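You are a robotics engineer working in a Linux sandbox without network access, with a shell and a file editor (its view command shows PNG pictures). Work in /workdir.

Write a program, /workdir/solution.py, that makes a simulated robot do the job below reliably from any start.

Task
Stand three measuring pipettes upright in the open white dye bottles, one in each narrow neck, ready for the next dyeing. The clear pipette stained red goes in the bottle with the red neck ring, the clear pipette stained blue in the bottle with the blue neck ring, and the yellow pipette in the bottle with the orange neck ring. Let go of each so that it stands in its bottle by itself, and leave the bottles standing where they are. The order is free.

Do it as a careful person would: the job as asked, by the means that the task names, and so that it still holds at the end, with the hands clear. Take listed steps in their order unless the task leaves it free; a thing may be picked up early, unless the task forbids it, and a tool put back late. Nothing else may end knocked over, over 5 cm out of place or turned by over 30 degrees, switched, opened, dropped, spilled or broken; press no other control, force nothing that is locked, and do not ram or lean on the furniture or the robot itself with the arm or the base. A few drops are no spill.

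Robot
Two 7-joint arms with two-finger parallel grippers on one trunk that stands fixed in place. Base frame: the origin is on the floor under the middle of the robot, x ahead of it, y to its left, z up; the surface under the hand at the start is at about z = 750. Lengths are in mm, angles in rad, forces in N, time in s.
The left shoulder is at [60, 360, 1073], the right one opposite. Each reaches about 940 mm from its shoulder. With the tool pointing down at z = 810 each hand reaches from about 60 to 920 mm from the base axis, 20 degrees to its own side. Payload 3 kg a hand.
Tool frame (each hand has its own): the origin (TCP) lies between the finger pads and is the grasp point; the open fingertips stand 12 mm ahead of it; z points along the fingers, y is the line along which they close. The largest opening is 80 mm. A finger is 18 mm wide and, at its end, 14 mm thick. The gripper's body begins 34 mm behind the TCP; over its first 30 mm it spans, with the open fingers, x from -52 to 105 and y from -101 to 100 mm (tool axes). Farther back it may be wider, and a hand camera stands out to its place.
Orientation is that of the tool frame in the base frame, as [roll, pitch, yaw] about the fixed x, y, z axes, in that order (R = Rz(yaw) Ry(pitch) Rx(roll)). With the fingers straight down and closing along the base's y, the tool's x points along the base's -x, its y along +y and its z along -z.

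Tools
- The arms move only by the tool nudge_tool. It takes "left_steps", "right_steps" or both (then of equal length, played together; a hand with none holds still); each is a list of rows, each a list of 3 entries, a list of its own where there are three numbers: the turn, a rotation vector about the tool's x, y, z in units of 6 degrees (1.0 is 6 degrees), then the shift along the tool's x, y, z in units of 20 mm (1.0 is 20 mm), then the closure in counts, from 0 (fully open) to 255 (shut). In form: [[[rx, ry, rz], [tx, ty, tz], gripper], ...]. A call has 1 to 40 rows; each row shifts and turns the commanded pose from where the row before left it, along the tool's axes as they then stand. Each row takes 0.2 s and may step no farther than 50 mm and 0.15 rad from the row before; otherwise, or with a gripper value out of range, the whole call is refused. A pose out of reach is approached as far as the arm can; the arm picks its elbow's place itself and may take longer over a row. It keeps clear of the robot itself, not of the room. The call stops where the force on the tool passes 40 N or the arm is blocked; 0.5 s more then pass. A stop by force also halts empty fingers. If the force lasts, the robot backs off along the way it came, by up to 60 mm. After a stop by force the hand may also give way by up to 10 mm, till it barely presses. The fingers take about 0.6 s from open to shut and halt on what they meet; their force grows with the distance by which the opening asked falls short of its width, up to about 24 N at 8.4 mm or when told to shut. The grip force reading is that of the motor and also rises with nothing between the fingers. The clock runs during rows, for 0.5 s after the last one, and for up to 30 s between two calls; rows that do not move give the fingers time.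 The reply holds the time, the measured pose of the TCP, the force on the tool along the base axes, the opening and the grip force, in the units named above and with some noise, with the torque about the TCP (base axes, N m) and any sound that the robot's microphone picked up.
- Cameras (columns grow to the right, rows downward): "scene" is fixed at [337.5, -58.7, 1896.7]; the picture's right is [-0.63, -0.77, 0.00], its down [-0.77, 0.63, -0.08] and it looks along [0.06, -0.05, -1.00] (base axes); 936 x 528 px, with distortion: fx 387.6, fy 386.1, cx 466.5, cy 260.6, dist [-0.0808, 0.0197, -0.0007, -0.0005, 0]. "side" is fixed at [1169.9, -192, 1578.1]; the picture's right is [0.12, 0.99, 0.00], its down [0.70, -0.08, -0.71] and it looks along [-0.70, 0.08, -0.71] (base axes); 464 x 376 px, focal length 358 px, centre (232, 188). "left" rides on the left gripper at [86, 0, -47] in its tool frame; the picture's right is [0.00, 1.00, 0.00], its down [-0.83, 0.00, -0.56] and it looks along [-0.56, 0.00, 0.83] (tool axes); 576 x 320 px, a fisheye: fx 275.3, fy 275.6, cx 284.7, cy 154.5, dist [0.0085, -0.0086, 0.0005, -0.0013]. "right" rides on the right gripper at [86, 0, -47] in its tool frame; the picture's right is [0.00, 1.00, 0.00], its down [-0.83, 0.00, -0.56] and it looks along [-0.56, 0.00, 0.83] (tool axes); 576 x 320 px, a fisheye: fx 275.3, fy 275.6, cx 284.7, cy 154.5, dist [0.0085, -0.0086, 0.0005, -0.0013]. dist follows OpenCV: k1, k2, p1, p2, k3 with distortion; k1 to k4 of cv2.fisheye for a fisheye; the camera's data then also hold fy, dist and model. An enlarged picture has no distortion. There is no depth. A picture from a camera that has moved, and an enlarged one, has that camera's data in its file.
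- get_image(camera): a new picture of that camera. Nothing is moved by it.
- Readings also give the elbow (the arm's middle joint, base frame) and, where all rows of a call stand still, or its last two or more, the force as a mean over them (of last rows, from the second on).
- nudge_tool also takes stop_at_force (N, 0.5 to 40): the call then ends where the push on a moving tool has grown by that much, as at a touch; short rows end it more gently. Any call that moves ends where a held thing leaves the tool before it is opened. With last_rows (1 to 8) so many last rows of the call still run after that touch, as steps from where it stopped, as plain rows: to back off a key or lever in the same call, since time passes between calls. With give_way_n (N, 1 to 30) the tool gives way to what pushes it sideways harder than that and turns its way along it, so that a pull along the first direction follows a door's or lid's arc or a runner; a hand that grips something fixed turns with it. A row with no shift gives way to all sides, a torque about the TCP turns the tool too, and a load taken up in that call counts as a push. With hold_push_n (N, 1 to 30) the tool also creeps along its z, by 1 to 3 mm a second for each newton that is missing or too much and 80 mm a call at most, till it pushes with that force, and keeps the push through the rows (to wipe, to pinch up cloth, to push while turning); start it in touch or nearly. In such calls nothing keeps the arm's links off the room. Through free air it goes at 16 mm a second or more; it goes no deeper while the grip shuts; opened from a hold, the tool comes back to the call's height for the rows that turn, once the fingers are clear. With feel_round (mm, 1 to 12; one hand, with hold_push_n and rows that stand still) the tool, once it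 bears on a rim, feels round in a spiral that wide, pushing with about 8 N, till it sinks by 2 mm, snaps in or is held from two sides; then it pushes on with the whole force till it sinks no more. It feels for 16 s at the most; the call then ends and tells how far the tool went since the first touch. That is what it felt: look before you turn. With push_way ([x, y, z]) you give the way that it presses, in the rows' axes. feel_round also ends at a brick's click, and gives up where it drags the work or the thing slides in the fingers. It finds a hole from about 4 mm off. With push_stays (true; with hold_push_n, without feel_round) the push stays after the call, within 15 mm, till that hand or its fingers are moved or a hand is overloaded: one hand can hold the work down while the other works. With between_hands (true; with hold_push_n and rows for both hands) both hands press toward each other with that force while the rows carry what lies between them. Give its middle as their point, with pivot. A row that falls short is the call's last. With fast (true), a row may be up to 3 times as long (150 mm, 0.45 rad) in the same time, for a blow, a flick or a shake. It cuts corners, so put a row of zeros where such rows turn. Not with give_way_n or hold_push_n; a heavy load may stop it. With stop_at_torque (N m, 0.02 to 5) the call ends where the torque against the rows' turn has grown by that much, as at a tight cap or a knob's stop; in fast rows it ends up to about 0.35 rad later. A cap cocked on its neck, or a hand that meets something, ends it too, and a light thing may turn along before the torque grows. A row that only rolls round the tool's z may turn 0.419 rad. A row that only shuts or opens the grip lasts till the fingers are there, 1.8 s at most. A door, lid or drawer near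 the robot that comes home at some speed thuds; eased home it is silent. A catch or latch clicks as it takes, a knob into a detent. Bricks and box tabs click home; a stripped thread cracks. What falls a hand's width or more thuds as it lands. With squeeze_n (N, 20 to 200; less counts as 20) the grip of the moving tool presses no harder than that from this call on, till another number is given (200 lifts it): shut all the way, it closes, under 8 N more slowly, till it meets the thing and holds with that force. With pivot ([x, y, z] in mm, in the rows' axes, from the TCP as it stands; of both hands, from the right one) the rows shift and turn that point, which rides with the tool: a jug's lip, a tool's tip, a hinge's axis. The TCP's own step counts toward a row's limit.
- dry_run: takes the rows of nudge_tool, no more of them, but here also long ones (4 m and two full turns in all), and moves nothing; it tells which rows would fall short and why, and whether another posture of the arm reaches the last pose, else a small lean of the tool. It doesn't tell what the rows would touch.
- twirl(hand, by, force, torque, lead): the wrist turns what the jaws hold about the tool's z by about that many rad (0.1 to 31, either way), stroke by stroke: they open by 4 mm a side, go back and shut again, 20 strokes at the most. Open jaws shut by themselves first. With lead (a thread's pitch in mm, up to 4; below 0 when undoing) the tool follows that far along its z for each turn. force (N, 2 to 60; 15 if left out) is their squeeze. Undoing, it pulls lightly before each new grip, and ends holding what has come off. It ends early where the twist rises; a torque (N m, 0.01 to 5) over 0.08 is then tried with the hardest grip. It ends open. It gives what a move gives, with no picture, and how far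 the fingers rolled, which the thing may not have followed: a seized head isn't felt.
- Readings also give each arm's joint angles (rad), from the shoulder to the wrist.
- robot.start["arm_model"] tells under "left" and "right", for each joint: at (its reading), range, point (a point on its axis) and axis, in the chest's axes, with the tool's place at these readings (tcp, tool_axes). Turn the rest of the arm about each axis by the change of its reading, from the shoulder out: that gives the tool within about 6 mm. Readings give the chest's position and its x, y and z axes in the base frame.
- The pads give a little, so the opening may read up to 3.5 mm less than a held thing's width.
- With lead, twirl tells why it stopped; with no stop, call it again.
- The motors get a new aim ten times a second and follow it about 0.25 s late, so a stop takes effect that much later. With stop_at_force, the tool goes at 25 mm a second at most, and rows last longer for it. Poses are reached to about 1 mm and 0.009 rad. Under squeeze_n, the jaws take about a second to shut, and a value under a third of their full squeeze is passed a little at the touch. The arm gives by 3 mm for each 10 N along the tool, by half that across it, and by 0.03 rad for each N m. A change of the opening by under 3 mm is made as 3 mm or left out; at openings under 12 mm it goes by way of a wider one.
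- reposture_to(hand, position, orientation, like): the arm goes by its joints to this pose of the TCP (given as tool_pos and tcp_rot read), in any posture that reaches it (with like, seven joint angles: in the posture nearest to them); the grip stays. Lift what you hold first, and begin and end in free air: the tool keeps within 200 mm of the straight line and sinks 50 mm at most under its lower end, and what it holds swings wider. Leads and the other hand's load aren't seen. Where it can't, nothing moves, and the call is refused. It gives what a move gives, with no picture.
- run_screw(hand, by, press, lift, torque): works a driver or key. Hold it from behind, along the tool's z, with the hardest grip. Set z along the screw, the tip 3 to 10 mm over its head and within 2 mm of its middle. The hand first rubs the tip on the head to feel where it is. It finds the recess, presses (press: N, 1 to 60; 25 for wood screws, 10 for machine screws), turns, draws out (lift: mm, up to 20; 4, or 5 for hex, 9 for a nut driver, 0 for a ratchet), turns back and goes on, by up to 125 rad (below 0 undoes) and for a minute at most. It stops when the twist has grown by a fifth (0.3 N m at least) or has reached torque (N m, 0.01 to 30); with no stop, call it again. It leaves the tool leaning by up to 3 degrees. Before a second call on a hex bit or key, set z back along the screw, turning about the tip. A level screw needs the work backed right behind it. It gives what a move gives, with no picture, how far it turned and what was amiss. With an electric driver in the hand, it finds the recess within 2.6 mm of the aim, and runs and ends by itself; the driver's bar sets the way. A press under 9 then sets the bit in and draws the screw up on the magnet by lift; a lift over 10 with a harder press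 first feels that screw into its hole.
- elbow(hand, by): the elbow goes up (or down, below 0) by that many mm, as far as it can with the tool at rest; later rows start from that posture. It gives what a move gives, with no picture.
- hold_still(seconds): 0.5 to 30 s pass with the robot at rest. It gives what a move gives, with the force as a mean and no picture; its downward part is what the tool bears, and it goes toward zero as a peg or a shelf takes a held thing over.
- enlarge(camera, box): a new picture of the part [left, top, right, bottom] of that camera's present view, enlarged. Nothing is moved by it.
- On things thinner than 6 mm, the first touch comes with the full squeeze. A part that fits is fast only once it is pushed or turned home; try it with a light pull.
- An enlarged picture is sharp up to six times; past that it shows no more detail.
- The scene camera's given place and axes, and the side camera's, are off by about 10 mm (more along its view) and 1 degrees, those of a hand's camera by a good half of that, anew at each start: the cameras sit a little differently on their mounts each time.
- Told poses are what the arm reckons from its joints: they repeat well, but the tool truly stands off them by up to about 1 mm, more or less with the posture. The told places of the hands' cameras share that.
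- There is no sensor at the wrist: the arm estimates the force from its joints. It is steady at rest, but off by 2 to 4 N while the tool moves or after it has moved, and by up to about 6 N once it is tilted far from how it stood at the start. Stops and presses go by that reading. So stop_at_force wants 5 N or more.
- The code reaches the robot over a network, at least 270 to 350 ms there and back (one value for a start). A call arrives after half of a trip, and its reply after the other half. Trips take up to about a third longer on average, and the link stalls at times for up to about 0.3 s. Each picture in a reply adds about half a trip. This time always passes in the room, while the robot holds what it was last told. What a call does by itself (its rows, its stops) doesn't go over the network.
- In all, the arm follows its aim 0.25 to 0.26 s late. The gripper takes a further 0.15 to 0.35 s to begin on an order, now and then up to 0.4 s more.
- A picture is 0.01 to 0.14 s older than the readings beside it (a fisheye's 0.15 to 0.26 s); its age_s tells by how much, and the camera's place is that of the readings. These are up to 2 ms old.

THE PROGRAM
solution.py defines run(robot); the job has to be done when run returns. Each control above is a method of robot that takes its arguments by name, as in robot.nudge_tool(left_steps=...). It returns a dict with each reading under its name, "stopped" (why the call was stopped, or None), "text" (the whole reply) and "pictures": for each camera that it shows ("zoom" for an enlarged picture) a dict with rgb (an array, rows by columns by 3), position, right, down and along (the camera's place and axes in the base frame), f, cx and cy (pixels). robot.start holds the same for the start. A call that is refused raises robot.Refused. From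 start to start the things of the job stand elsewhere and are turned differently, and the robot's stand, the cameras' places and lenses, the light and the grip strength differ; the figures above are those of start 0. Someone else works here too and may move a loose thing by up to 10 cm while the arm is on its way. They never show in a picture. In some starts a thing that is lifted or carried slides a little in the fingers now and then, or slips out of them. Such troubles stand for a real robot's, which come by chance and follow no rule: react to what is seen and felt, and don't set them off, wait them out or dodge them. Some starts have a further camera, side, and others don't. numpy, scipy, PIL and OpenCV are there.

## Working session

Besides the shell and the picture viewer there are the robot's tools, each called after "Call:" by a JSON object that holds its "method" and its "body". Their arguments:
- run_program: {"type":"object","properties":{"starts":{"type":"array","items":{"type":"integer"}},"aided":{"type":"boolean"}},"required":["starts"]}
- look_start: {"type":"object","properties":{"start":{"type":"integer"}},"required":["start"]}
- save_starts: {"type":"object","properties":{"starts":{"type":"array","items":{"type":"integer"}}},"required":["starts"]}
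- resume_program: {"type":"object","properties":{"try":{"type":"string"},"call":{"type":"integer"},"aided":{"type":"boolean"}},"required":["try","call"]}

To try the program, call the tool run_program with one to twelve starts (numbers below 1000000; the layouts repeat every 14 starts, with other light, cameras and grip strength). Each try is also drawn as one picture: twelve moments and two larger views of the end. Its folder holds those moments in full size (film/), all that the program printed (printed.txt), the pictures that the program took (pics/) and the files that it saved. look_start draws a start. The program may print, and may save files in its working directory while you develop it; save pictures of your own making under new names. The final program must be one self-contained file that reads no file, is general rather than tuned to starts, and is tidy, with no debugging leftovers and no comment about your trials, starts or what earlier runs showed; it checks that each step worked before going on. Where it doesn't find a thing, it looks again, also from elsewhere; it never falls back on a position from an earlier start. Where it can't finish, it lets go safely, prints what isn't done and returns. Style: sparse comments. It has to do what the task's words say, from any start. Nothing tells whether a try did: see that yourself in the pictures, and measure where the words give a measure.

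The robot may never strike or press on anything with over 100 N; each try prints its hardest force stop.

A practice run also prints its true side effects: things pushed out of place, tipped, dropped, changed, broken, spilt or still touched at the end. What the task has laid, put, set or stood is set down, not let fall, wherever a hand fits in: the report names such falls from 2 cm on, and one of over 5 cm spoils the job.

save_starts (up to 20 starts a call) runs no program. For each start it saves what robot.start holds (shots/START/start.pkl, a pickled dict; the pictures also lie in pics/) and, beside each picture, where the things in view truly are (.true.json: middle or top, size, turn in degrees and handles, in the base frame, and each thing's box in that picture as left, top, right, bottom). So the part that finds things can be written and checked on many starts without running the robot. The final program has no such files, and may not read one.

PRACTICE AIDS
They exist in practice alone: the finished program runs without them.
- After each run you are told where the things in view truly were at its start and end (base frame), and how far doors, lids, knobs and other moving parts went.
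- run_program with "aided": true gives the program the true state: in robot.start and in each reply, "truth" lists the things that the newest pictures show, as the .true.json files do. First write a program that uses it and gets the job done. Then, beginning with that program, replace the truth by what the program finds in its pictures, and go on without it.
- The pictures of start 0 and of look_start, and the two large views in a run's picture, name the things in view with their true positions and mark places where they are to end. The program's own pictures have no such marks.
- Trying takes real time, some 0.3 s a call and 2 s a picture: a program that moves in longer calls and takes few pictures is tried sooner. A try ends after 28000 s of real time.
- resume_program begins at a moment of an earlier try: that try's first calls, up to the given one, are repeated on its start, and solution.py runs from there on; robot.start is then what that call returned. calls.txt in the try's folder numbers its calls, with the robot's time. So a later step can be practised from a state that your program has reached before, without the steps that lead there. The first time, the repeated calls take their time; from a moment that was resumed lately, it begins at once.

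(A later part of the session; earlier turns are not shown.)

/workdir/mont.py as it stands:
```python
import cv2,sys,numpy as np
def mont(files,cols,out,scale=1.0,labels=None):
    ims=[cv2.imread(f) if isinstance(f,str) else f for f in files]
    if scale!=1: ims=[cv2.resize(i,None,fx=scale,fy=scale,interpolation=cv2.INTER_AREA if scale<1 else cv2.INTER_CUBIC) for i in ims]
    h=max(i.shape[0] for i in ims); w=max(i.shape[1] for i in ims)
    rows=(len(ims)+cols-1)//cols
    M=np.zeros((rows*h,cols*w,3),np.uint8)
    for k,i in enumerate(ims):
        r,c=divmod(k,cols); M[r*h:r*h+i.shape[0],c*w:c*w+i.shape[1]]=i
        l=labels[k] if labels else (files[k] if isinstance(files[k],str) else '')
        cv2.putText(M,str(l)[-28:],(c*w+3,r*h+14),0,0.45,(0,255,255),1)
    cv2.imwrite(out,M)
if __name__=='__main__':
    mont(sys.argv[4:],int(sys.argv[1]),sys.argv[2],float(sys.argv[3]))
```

View /workdir/v/a.png

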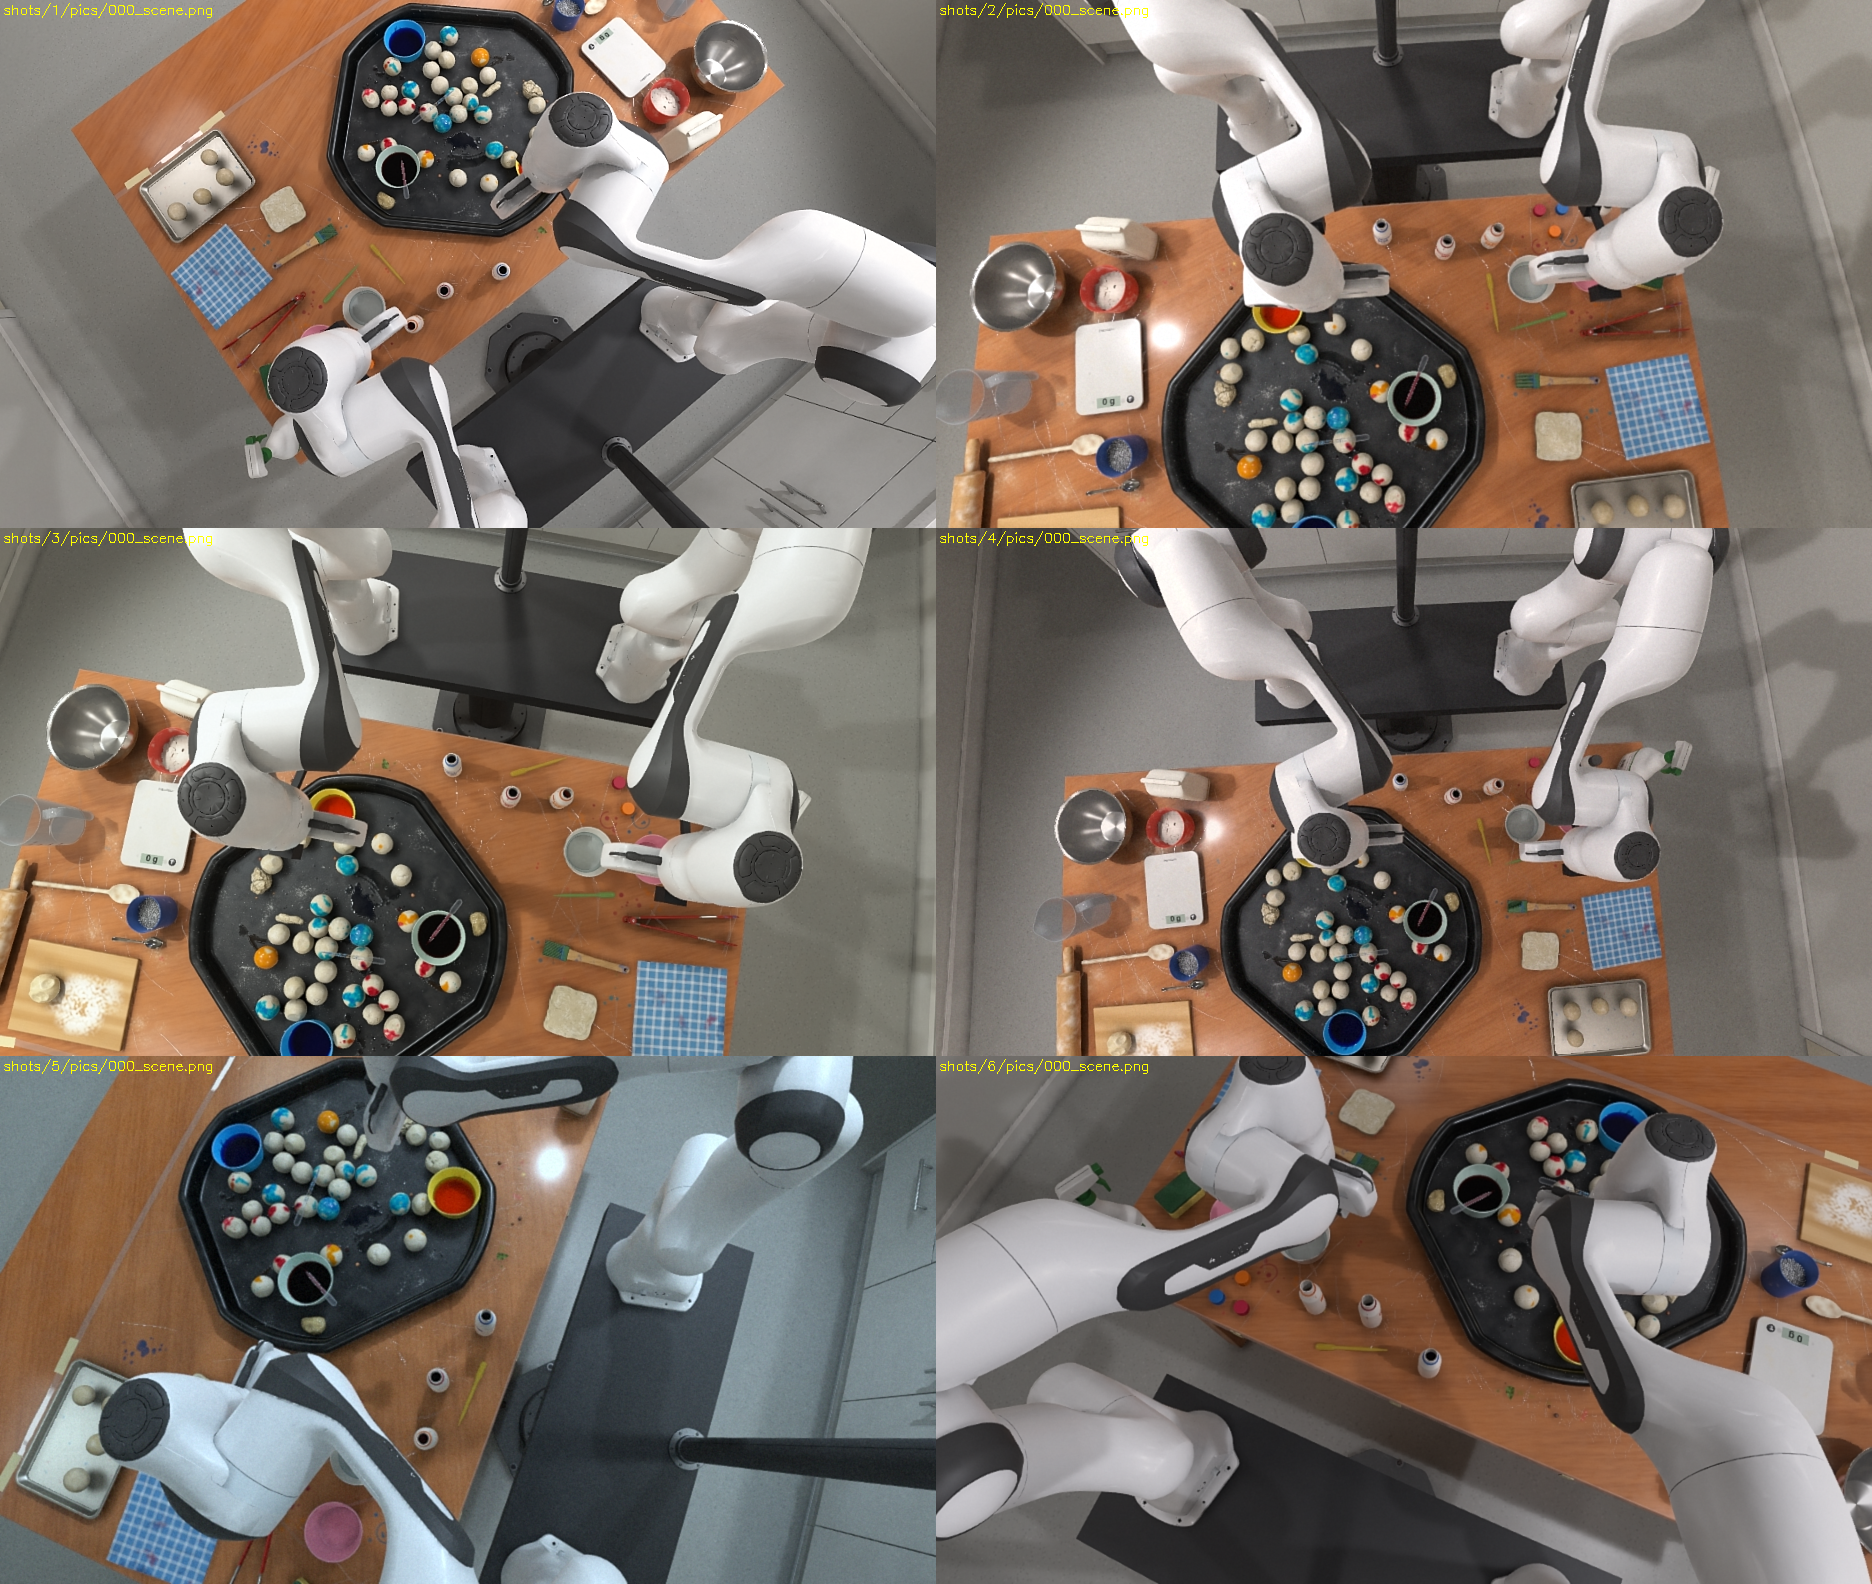

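View /workdir/v/c.png

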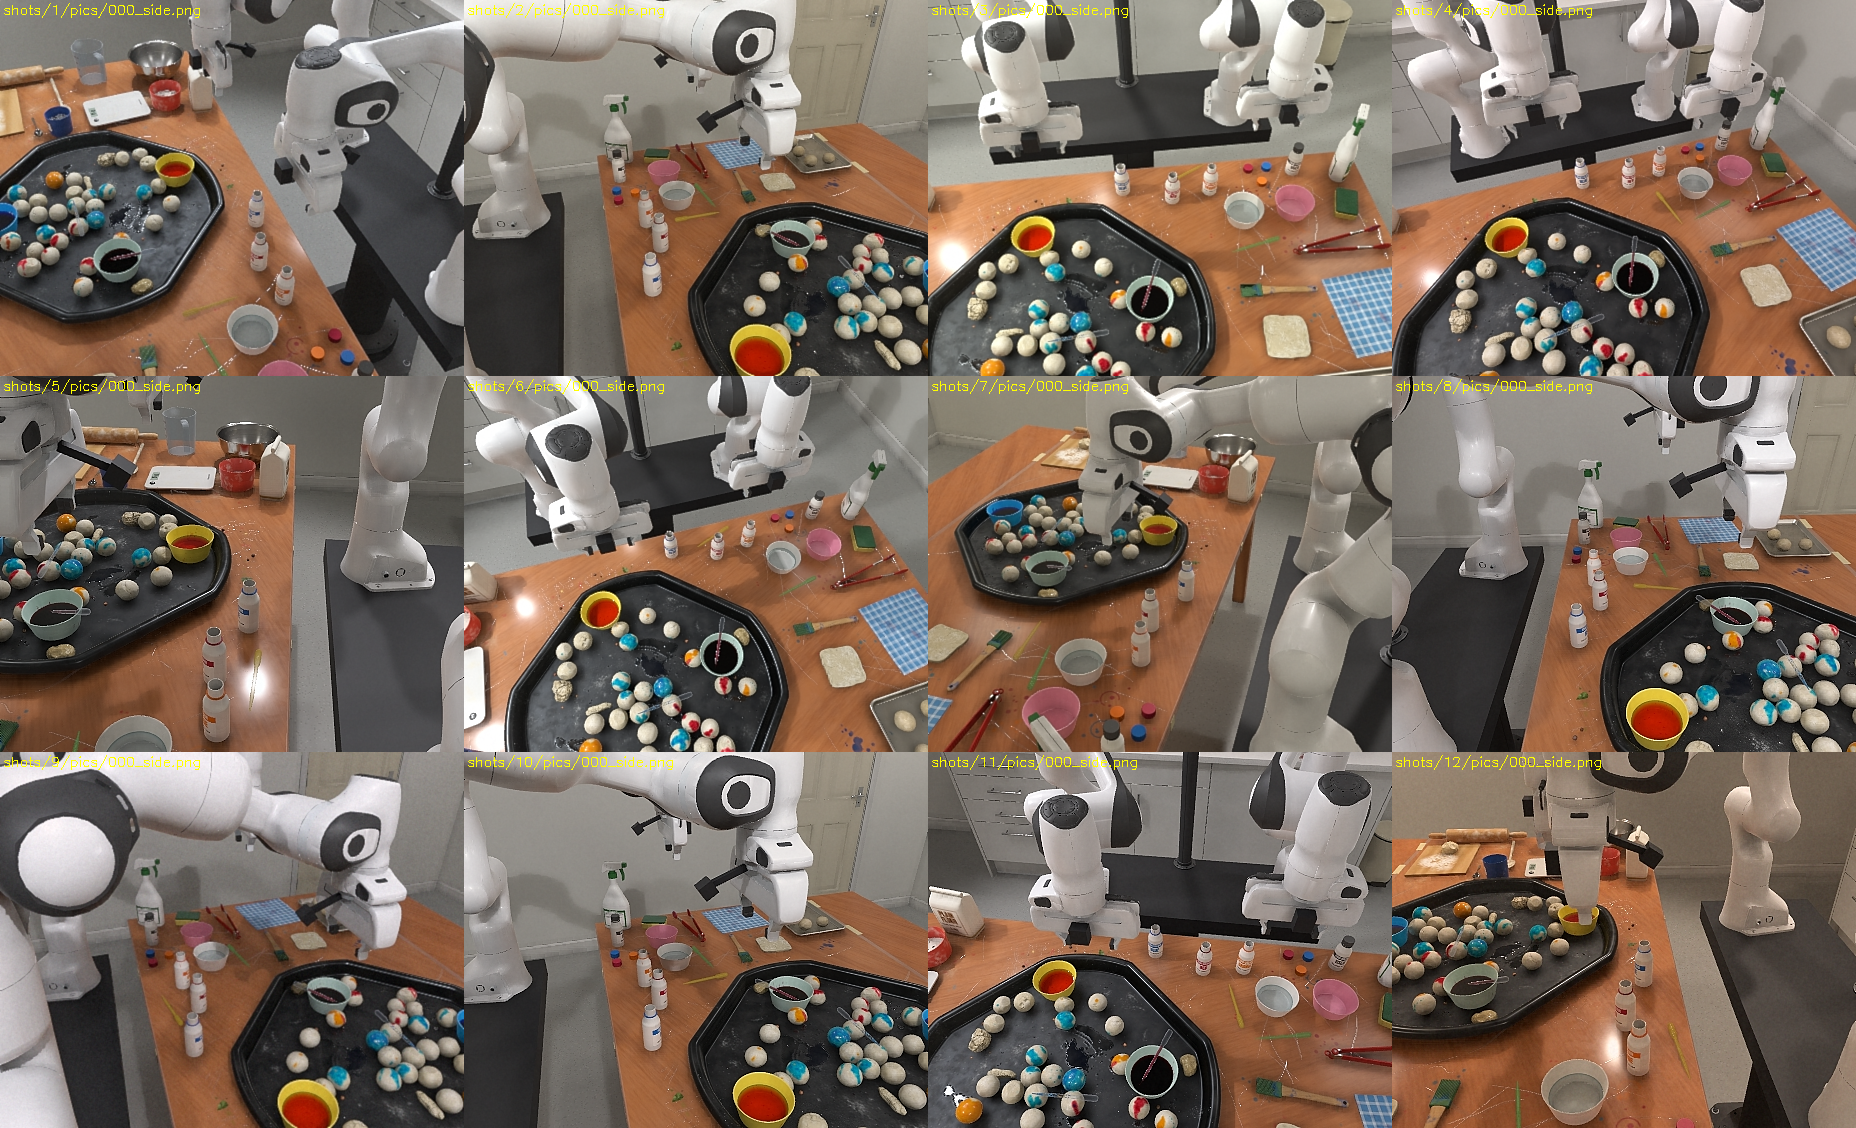

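```bash
cd /workdir; cat > solution.py <<'E'
import numpy as np, pickle, time
from scipy.spatial.transform import Rotation as Rot

def pose(r,h): return np.array(r[h+'_tool_pos'],float), Rot.from_euler('xyz',r[h+'_tcp_rot']).as_matrix()
def run(robot):
    st={'r':robot.start}
    def move(h,p,R=None,g=0):
        p0,R0=pose(st['r'],h)
        if R is None: R=R0
        rv=Rot.from_matrix(R0.T@R).as_rotvec()
        n=int(max(np.linalg.norm(p-p0)/40,np.linalg.norm(rv)/0.12))+1
        rows=[]
        for i in range(n):
            Ri=R0@Rot.from_rotvec(rv*i/n).as_matrix()
            rows.append([list(rv/n/np.radians(6)),list(Ri.T@(p-p0)/n/20),g])
        r=robot.nudge_tool(**{h+'_steps':rows}); st['r']=r
        p1,R1=pose(r,h)
        print('move',h,p,'err',(p1-p).round(1),Rot.from_matrix(R.T@R1).as_rotvec().round(3),r['stopped'],list(r['pictures']),r['t'])
        return r
    def aim(h,target,dist,elev,az):
        d=np.array([np.cos(elev)*np.cos(az),np.cos(elev)*np.sin(az),-np.sin(elev)])
        y=np.array([-np.sin(az),np.cos(az),0])
        dn=np.cross(d,y)
        C=np.column_stack([y,dn,d])
        Ct=np.array([[0,1,0],[-0.8272,0,-0.562],[-0.562,0,0.8272]]).T
        R=C@Ct.T
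        p=np.array(target)-d*dist-R@np.array([86,0,-47])
        return move(h,p,R)
    def zoom(h,s=80):
        r=robot.enlarge(camera=h,box=[285-s*1.5,155-s,285+s*1.5,155+s])
        z=r['pictures']['zoom']; print({k:(v if k!='rgb' else v.shape) for k,v in z.items()})
        return r
    rad=np.radians
    r=aim('right',[822,-335,800],230,rad(55),0); print(r['text']); print(r.keys())
    r=zoom('right'); print(r['text'])
    aim('right',[707,-148,801],230,rad(55),rad(20)); zoom('right')
    aim('right',[340,-200,850],250,rad(75),rad(0)); zoom('right',60)
    aim('left',[316,149,755],330,rad(80),rad(0)); zoom('left',60)
    aim('left',[380,10,850],250,rad(75),rad(0)); zoom('left',80)
    r=robot.get_image(camera='left'); print(r['text'])
    r=robot.enlarge(camera='side',box=[180,140,320,210]);print(r['text'])
    r=robot.enlarge(camera='side',box=[30,60,200,200])
    r=robot.get_image(camera='side')
    print(robot.dry_run(left_steps=[[[0,0,0],[-30,0,0],0]])['text'])
E
```

```text
(no output)
```

Call:
{"method": "run_program", "body": {"starts": [0], "aided": true}}

```text
start 0: the program ran to its end; ended at 15 s after 15 calls; force stops 0; side effects: none; picture: runs/002_start0/film.png
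truly, at the start (base frame, mm): red-stained pipette middle [707.0, -148.0, 801.0], turned 154.0 degrees; dye bottle middle [390.0, -50.0, 808.0], turned 90.0 degrees; blue-stained pipette middle [822.0, -335.0, 800.0], turned 93.0 degrees; dye bottle middle [340.0, -200.0, 808.0], turned 90.0 degrees; yellow pipette middle [316.0, 149.0, 755.0], turned 173.0 degrees; dye bottle middle [370.0, 70.0, 808.0], turned 90.0 degrees; orange-dotted dough ball middle [555.0, -330.0, 774.0], turned 90.0 degrees; blue-patched dough ball middle [622.0, -401.0, 775.0], turned 90.0 degrees; orange-flecked dough ball middle [575.0, -418.0, 774.0], turned 90.0 degrees; split dough ball middle [621.0, -269.0, 774.0], turned 90.0 degrees; plastic bowl middle [510.0, -460.0, 780.0], turned 90.0 degrees; blue-striped dough ball middle [726.0, -440.0, 775.0], turned 90.0 degrees; dented dough ball middle [580.0, -529.0, 776.0], turned 90.0 degrees; green pipette middle [587.0, 168.0, 755.0], turned 101.0 degrees; speckled dough ball middle [770.0, -386.0, 775.0], turned 90.0 degrees; plastic bowl middle [485.0, 150.0, 777.0], turned 90.0 degrees
truly, at the end (base frame, mm): red-stained pipette middle [707.0, -148.0, 801.0], turned 154.0 degrees; dye bottle middle [390.0, -50.0, 808.0], turned 90.0 degrees; blue-stained pipette middle [822.0, -335.0, 800.0], turned 93.0 degrees; dye bottle middle [340.0, -200.0, 808.0], turned 90.0 degrees; yellow pipette middle [316.0, 149.0, 755.0], turned 173.0 degrees; dye bottle middle [370.0, 70.0, 808.0], turned 90.0 degrees; plastic bowl middle [485.0, 150.0, 777.0], turned 90.0 degrees; scrap of dried leaf middle [358.0, -368.0, 752.0], turned 90.0 degrees; lid middle [300.0, 210.0, 758.0], turned 90.0 degrees; lid middle [360.0, 240.0,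 758.0], turned 90.0 degrees; orange-dotted dough ball middle [555.0, -330.0, 774.0], turned 90.0 degrees; green pipette middle [587.0, 168.0, 755.0], turned 101.0 degrees; lid middle [300.0, 270.0, 758.0], turned 90.0 degrees; split dough ball middle [621.0, -269.0, 774.0], turned 90.0 degrees; lid middle [320.0, 350.0, 861.0], turned 84.0 degrees; dark dried chickpea middle [351.0, -471.0, 754.0], turned 90.0 degrees
truly, parts that move: blue-stained pipette bulb slides from 0 (shut) to 6 (open) mm: -0 at the start, -0 to -0 on the way, -0 at the end; red-stained pipette bulb slides from 0 (shut) to 6 (open) mm: -0 at the start, -0 to -0 on the way, -0 at the end; spray bottle trigger turns from 0 (shut) to 20 (open) degrees: -0 at the start, -0 to -0 on the way, -0 at the end; yellow pipette bulb slides from 0 (shut) to 6 (open) mm: -0 at the start, -0 to -0 on the way, -0 at the end
.1, 0.1, 1073.2]
chest axes: [[1.0, 0.0001, 0.0003], [-0.0001, 1.0, -0.0001], [-0.0003, 0.0001, 1.0]]
dict_keys(['stopped', 'text', 't', 'left_tool_pos', 'left_tcp_rot', 'left_ft_force', 'left_torque', 'left_grip_width', 'left_finger_force', 'left_joint angles', 'left_elbow', 'right_tool_pos', 'right_tcp_rot', 'right_ft_force', 'right_torque', 'right_grip_width', 'right_finger_force', 'right_joint angles', 'right_elbow', "right joints allow a turn about the tool's z of", 'chest position', 'chest axes', 'truth', 'pictures'])
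{'position': array([ 689.7, -334.5,  988.5]), 'right': array([0.0017, 1.    , 0.0039]), 'down': array([ 0.8209, -0.0036,  0.5711]), 'along': array([ 0.5711,  0.0021, -0.8209]), 'f': 600.1, 'cx': 287.1, 'cy': 286.5, 'age_s': 0.225, 'rgb': (576, 576, 3)}
2.18 times; it has an f, cx and cy of its own
move right [ 664.46574297 -163.4812035   943.61971357] err [ 0.  -0.1 -1.3] [ 0.008 -0.009 -0.003] None [] 4.6
{'position': array([ 582.7, -193. ,  987.3]), 'right': array([-0.3433,  0.9392, -0.0033]), 'down': array([0.7648, 0.2817, 0.5794]), 'along': array([ 0.5451,  0.1963, -0.815 ]), 'f': 600.1, 'cx': 287.1, 'cy': 286.5, 'age_s': 0.232, 'rgb': (576, 576, 3)}
move right [ 341.06817694 -200.         1018.81841245] err [1.  0.1 1.1] [-0.001  0.002  0.005] None [] 7.7
{'position': array([ 276.9, -199.4, 1093.1]), 'right': array([0.005 , 1.    , 0.0014]), 'down': array([ 0.9674, -0.0052,  0.2533]), 'along': array([ 2.533e-01,  1.000e-04, -9.674e-01]), 'f': 835.5, 'cx': 286.8, 'cy': 286.0, 'age_s': 0.233, 'rgb': (576, 576, 3)}
move left [ 317.88575212  149.         1001.86752991] err [-0.8  0.3 -0.4] [ 0.003 -0.002  0.001] None [] 10.7
{'position': array([ 258.9,  149.7, 1080.4]), 'right': array([-0.0011,  1.    , -0.0015]), 'down': array([0.9849, 0.0014, 0.1731]), 'along': array([ 0.1731, -0.0012, -0.9849]), 'f': 835.5, 'cx': 286.8, 'cy': 286.0, 'age_s': 0.234, 'rgb': (576, 576, 3)}
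move left [ 381.06817694   10.         1018.81841245] err [ 0.1 -0.7  0.7] [-0.007  0.    -0.004] None [] 12.8
{'position': array([ 316. ,    9.1, 1091.9]), 'right': array([-0.001 ,  1.    ,  0.0065]), 'down': array([ 9.660e-01, -7.000e-04,  2.588e-01]), 'along': array([ 0.2587,  0.0065, -0.9659]), 'f': 600.1, 'cx': 287.1, 'cy': 286.5, 'age_s': 0.233, 'rgb': (576, 576, 3)}
taken
3.31 times; it has an f, cx and cy of its own
left hand would fall short: row 1 (row 1: the arm is stretched; short by 249.0 mm and 0.0 rad; no clear posture reaches the last pose from here)
```

```bash
cd /workdir; ls -R runs/002_start0; head -c 1800 runs/002_start0/printed.txt; cat runs/002_start0/calls.txt | cut -c1-150; python3 mont.py 3 v/a.png 1 runs/002_start0/pics/*zoom*.png
```

```text
runs/002_start0:
calls.txt
film
film.png
pics
printed.txt
solution.py

runs/002_start0/film:
00_0s.png
01_0s.png
02_8s.png
03_8s.png
04_8s.png
05_8s.png
06_13s.png
07_13s.png
08_13s.png
09_13s.png
10_15s.png
11_15s.png

runs/002_start0/pics:
000_left.json
000_left.png
000_right.json
000_right.png
000_scene.json
000_scene.png
000_side.json
000_side.png
002_zoom.json
002_zoom.png
004_zoom.json
004_zoom.png
007_zoom.json
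007_zoom.png
009_zoom.json
009_zoom.png
012_zoom.json
012_zoom.png
013_left.json
013_left.png
014_zoom.json
014_zoom.png
015_zoom.json
015_zoom.png
016_side.json
016_side.png
move right [ 776.7359891  -335.          942.61971357] err [-0.8  0.   0.3] [-0.004  0.006  0.002] None [] 2.1
t: 2.1
left_tool_pos: [630.6, 114.5, 1122.4]
left_tcp_rot: [-3.141, 0.002, -3.142]
left_ft_force: [0.5, -1.0, 0.8]
left_torque: [0.35, 0.01, -0.08]
left_grip_width: 80.1
left_finger_force: 0.1
left_joint angles: [0.318, 0.197, 0.096, 1.681, -0.021, 1.264, 0.419]
left_elbow: [193.1, 308.1, 1367.0]
right_tool_pos: [775.9, -335.0, 942.9]
right_tcp_rot: [3.138, 0.008, 3.14]
right_ft_force: [-0.9, 2.3, 0.1]
right_torque: [-0.16, -0.15, -0.02]
right_grip_width: 80.1
right_finger_force: 0.1
right_joint angles: [0.017, 0.642, 0.021, 1.471, -0.012, 1.019, 0.042]
right_elbow: [315.0, -353.9, 1277.1]
right joints allow a turn about the tool's z of: [2.269, -4.014]
chest position: [-0.1, 0.1, 1073.2]
chest axes: [[1.0, 0.0001, 0.0003], [-0.0001, 1.0, -0.0001], [-0.0003, 0.0001, 1.0]]
dict_keys(['stopped', 'text', 't', 'left_tool_pos', 'left_tcp_rot', 'left_ft_force', 'left_torque', 'left_grip_width', 'left_finger_force', 'left_joint angles', 'left_elbow', 'right_tool_pos', 'right_tcp_rot', 'right_ft_force', 'right_torque', 'right_grip_width', 'right_finger_force', 'right_joint angles', 'right_elbow', "right joints allow a turn about the tool's z of", 'chest position', 'chest axes', 'truth', 'pictures'])
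{'position': array([ 689.7, -334.5,  988.5]), 'right': array([0.0017, 1.    , 0.0039]), 'down': array([ 0.8209, -0.0036,  0.5711]), 'along': array([ 0.5711,  0.0021, -0.8209]), 'f': 600.1, 'cx': 287.1, 'cy': 286.5, 'age_s': 0.225, 'rgb': (576, 576, 3)}
2.18 times; it has an f, cx and cy of its own
move right [ 664.46574297 -163.4812035   943.61971357] err [ 0.  -0.1 -1.3] [ 0.008 -0.009 -0.003] None [] 4.6
{'position': array([ 582.7, -193. ,  987.3]), 'right': array([-0.3431 2.1 s nudge_tool
2 2.4 s enlarge
3 4.6 s nudge_tool
4 4.9 s enlarge
5 7.7 s nudge_tool
6 8.0 s enlarge
7 10.7 s nudge_tool
8 11.0 s enlarge
9 12.8 s nudge_tool
10 13.1 s enlarge
11 13.5 s get_image
12 14.0 s enlarge
13 14.4 s enlarge
14 14.9 s get_image
15 15.3 s dry_run
```

View /workdir/v/a.png

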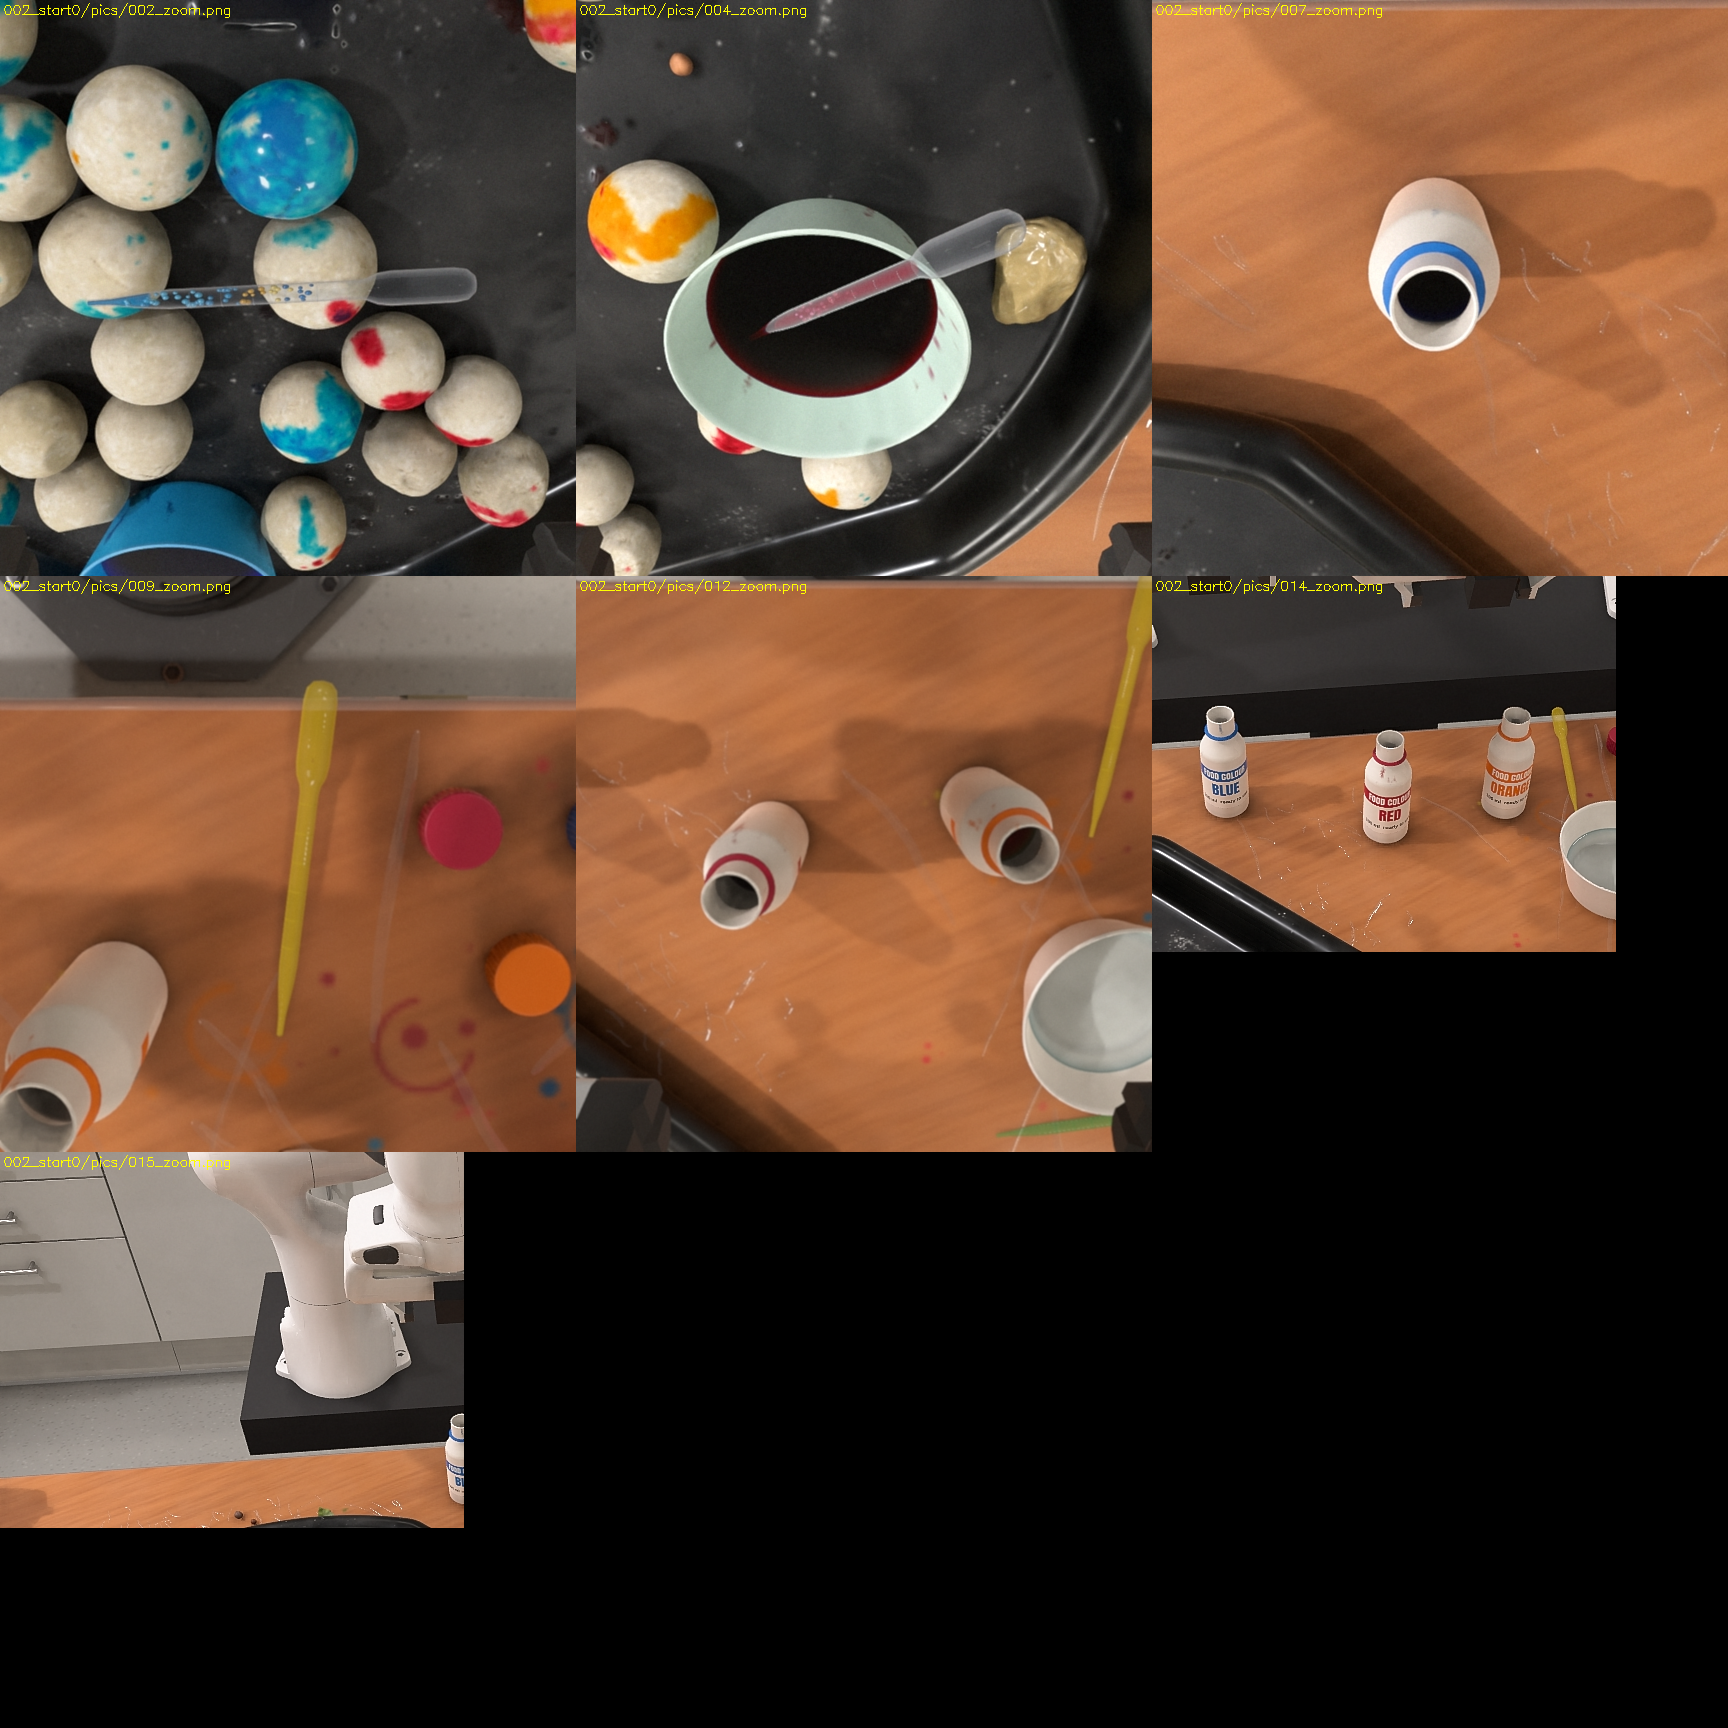

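```bash
cd /workdir; cat > explib.py <<'E'
import numpy as np, pickle, time
from scipy.spatial.transform import Rotation as Rot
rad=np.radians
def pose(r,h): return np.array(r[h+'_tool_pos'],float), Rot.from_euler('xyz',r[h+'_tcp_rot']).as_matrix()
def unit(v): v=np.array(v,float); return v/np.linalg.norm(v)
class X:
    def __init__(s,robot): s.robot=robot; s.r=robot.start; s.g={'left':0,'right':0}
    def move(s,h,p,R=None,g=None,step=40,**kw):
        p=np.array(p,float)
        if g is not None: s.g[h]=g
        p0,R0=pose(s.r,h)
        if R is None: R=R0
        rv=Rot.from_matrix(R0.T@R).as_rotvec()
        n=int(max(np.linalg.norm(p-p0)/step,np.linalg.norm(rv)/0.12))+1
        rows=[]
        for i in range(n):
            Ri=R0@Rot.from_rotvec(rv*i/n).as_matrix()
            rows.append([list(rv/n/np.radians(6)),list(Ri.T@(p-p0)/n/20),s.g[h]])
        r=s.robot.nudge_tool(**{h+'_steps':rows},**kw); s.r=r
        p1,R1=pose(r,h)
        print('move',h,p.round(1),'err',(p1-p).round(1),Rot.from_matrix(R.T@R1).as_rotvec().round(3),r['stopped'],r['t'],'w',r[h+'_grip_width'],r[h+'_finger_force'],'F',r[h+'_ft_force'],r[h+'_joint angles'])
        return r
    def grip(s,h,g,n=3,**kw):
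        s.g[h]=g
        s.r=r=s.robot.nudge_tool(**{h+'_steps':[[[0,0,0],[0,0,0],g]]*n},**kw)
        print('grip',h,g,r['stopped'],r[h+'_grip_width'],r[h+'_finger_force'],r[h+'_tool_pos'],r[h+'_ft_force'],r['t'])
        return r
    def campose(s,target,dist,elev,az):
        d=np.array([np.cos(elev)*np.cos(az),np.cos(elev)*np.sin(az),-np.sin(elev)])
        y=np.array([-np.sin(az),np.cos(az),0])
        C=np.column_stack([y,np.cross(d,y),d])
        Ct=np.array([[0,1,0],[-0.8272,0,-0.562],[-0.562,0,0.8272]]).T
        R=C@Ct.T
        return np.array(target)-d*dist-R@np.array([86,0,-47]),R
    def aim(s,h,target,dist,elev,az):
        return s.move(h,*s.campose(target,dist,rad(elev),rad(az)))
    def zoom(s,h,k=80,c=(285,155)):
        return s.robot.enlarge(camera=h,box=[c[0]-k,c[1]-k,c[0]+k,c[1]+k])
    def zoomat(s,h,P,k):
        p,R=pose(s.r,h)
        Ct=np.array([[0,1,0],[-0.8272,0,-0.562],[-0.562,0,0.8272]]).T
        v=(R@Ct).T@(np.array(P)-p-R@np.array([86,0,-47]))
        rr=np.hypot(v[0],v[1]); th=np.arctan2(rr,v[2])
        return s.zoom(h,k,(284.7+275.3*th*v[0]/rr,154.5+275.3*th*v[1]/rr))
    def truth(s,name):
        for t in s.r.get('truth',[]):
            if name in t['name']: print('   truth',t)
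E
cat explib.py > solution.py; cat >> solution.py <<'E'
def run(robot):
    x=X(robot)
    x.aim('left',[587,168,755],190,88,10); x.zoom('left',115)
    x.aim('left',[316,149,755],230,88,0); x.zoom('left',100)
    x.move('left',[450,200,1050],np.diag([-1.,1,-1]))
    x.aim('right',[340,-200,830],230,50,60); x.zoom('right',70)
    x.move('right',[450,-150,1050],np.diag([-1.,1,-1]))
    x.aim('left',[450,-150,1100],480,20,-90); x.zoom('left',150)
    x.move('right',[450,-150,1050],Rot.from_euler('z',90,degrees=True).as_matrix()@np.diag([-1.,1,-1]))
    x.zoom('left',150)
    x.zoomat('left',[450,-150,1070],60)
    x.move('right',[450,-150,1050],Rot.from_euler('z',-90,degrees=True).as_matrix()@np.diag([-1.,1,-1]))
    x.zoom('left',150)
    robot.get_image(camera='right')
    x.zoom('right',150)
E
```

```text
(no output)
```

Call:
{"method": "run_program", "body": {"starts": [0], "aided": true}}

```text
start 0: the program ran to its end; ended at 30 s after 17 calls; force stops 0; side effects: none; picture: runs/003_start0/film.png
truly, at the start (base frame, mm): red-stained pipette middle [707.0, -148.0, 801.0], turned 154.0 degrees; dye bottle middle [390.0, -50.0, 808.0], turned 90.0 degrees; blue-stained pipette middle [822.0, -335.0, 800.0], turned 93.0 degrees; dye bottle middle [340.0, -200.0, 808.0], turned 90.0 degrees; yellow pipette middle [316.0, 149.0, 755.0], turned 173.0 degrees; dye bottle middle [370.0, 70.0, 808.0], turned 90.0 degrees; orange-dotted dough ball middle [555.0, -330.0, 774.0], turned 90.0 degrees; blue-patched dough ball middle [622.0, -401.0, 775.0], turned 90.0 degrees; orange-flecked dough ball middle [575.0, -418.0, 774.0], turned 90.0 degrees; split dough ball middle [621.0, -269.0, 774.0], turned 90.0 degrees; plastic bowl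 middle [510.0, -460.0, 780.0], turned 90.0 degrees; blue-striped dough ball middle [726.0, -440.0, 775.0], turned 90.0 degrees; dented dough ball middle [580.0, -529.0, 776.0], turned 90.0 degrees; green pipette middle [587.0, 168.0, 755.0], turned 101.0 degrees; speckled dough ball middle [770.0, -386.0, 775.0], turned 90.0 degrees; plastic bowl middle [485.0, 150.0, 777.0], turned 90.0 degrees
truly, at the end (base frame, mm): red-stained pipette middle [707.0, -148.0, 801.0], turned 154.0 degrees; dye bottle middle [390.0, -50.0, 808.0], turned 90.0 degrees; blue-stained pipette middle [822.0, -335.0, 800.0], turned 93.0 degrees; dye bottle middle [340.0, -200.0, 808.0], turned 90.0 degrees; yellow pipette middle [316.0, 149.0, 755.0], turned 173.0 degrees; dye bottle middle [370.0, 70.0, 808.0], turned 90.0 degrees; red-stained pipette bulb middle [661.0, -130.0, 823.0], slid to -0.0 (shut 0.0, open 6.0); split dough ball middle [621.0, -269.0, 774.0], turned 90.0 degrees; orange-dotted dough ball middle [555.0, -330.0, 774.0], turned 90.0 degrees; dried chickpea middle [662.0, -235.0, 757.0], turned 90.0 degrees; scrap of dried leaf middle [358.0, -368.0, 752.0], turned 90.0 degrees; wet dough lump middle [696.0, -69.0, 763.0]; orange and pink dough ball middle [721.0, -230.0, 775.0], turned 90.0 degrees; plastic bowl middle [740.0, -154.0, 780.0], turned 90.0 degrees; orange-flecked dough ball middle [575.0, -418.0, 774.0], turned 90.0 degrees; plastic bowl middle [485.0, 150.0, 777.0], turned 90.0 degrees
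truly, parts that move: green pipette bulb slides from 0 (shut) to 6 (open) mm: -0 at the start, -0 to -0 on the way, -0 at the end; yellow pipette bulb slides from 0 (shut) to 6 (open) mm: -0 at the start, -0 to -0 on the way, -0 at the end; spray bottle trigger turns from 0 (shut) to 20 (open) degrees: -0 at the start, -0 to -0 on the way, -0 at the end; red-stained pipette bulb slides from 0 (shut) to 6 (open) mm: -0 at the start, -0 to -0 on the way, -0 at the end
move left [627.5 175.1 859.3] err [-0.4 -0.6 -0.2] [ 0.     0.002 -0.003] None 2.1 w 80.1 0.1 F [0.3, -1.6, 1.5] [0.188, 0.721, 0.072, 1.532, 0.178, 1.41, 0.356]
move left [355.7 149.  899.3] err [-0.   0.7 -0.8] [ 0.001 -0.007 -0.001] None 4.9 w 80.1 0.1 F [0.5, 0.2, 0.4] [0.295, 0.035, 0.208, 2.498, 0.279, 1.122, 0.318]
move left [ 450.  200. 1050.] err [2.3 0.3 0.6] [-0.002  0.007 -0.002] None 7.2 w 80.1 0.1 F [-1.0, -0.4, -1.4] [0.215, -0.353, 0.164, 2.494, 0.068, 1.004, 0.333]
move right [ 311.2 -249.8  968.1] err [-0.2 -0.4  0.4] [0.002 0.    0.005] None 10.5 w 80.1 0.2 F [2.2, 0.4, -1.8] [-0.255, -1.052, 0.789, 3.032, 0.853, 1.096, -1.257]
move right [ 450. -150. 1050.] err [-0.1  1.   0. ] [-0.001  0.003 -0.   ] None 13.5 w 80.1 0.1 F [0.8, 0.4, -1.2] [-0.846, -0.848, 1.164, 2.377, 0.798, 1.299, -0.126]
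move left [ 450.   203.8 1276.4] err [-0.4  0.4  0.3] [0.002 0.002 0.004] None 17.1 w 80.1 0.0 F [0.4, -1.4, -0.9] [0.677, -0.588, -0.412, 2.189, 0.38, 1.319, -1.33]
move right [ 450. -150. 1050.] err [0.2 0.2 0.6] [-0.002  0.004 -0.004] None 21.2 w 80.1 0.1 F [1.0, 1.3, -0.1] [-0.595, -0.553, 1.007, 2.412, 0.517, 1.11, -1.487]
move right [ 450. -150. 1050.] err [-0.2  0.7  0.3] [-0.004  0.002  0.002] None 28.4 w 80.1 0.0 F [-0.3, 1.5, -0.3] [1.778, -0.771, -1.136, 2.393, -0.735, 1.236, -3.643]
```

```bash
cd /workdir; python3 mont.py 3 v/a.png 1 runs/003_start0/pics/*zoom*.png runs/003_start0/pics/0[1-9]*right.png; ls runs/003_start0/pics
```

```text
000_left.json
000_left.png
000_right.json
000_right.png
000_scene.json
000_scene.png
000_side.json
000_side.png
002_zoom.json
002_zoom.png
004_zoom.json
004_zoom.png
009_zoom.json
009_zoom.png
013_zoom.json
013_zoom.png
015_zoom.json
015_zoom.png
016_zoom.json
016_zoom.png
019_zoom.json
019_zoom.png
020_right.json
020_right.png
021_zoom.json
021_zoom.png
```

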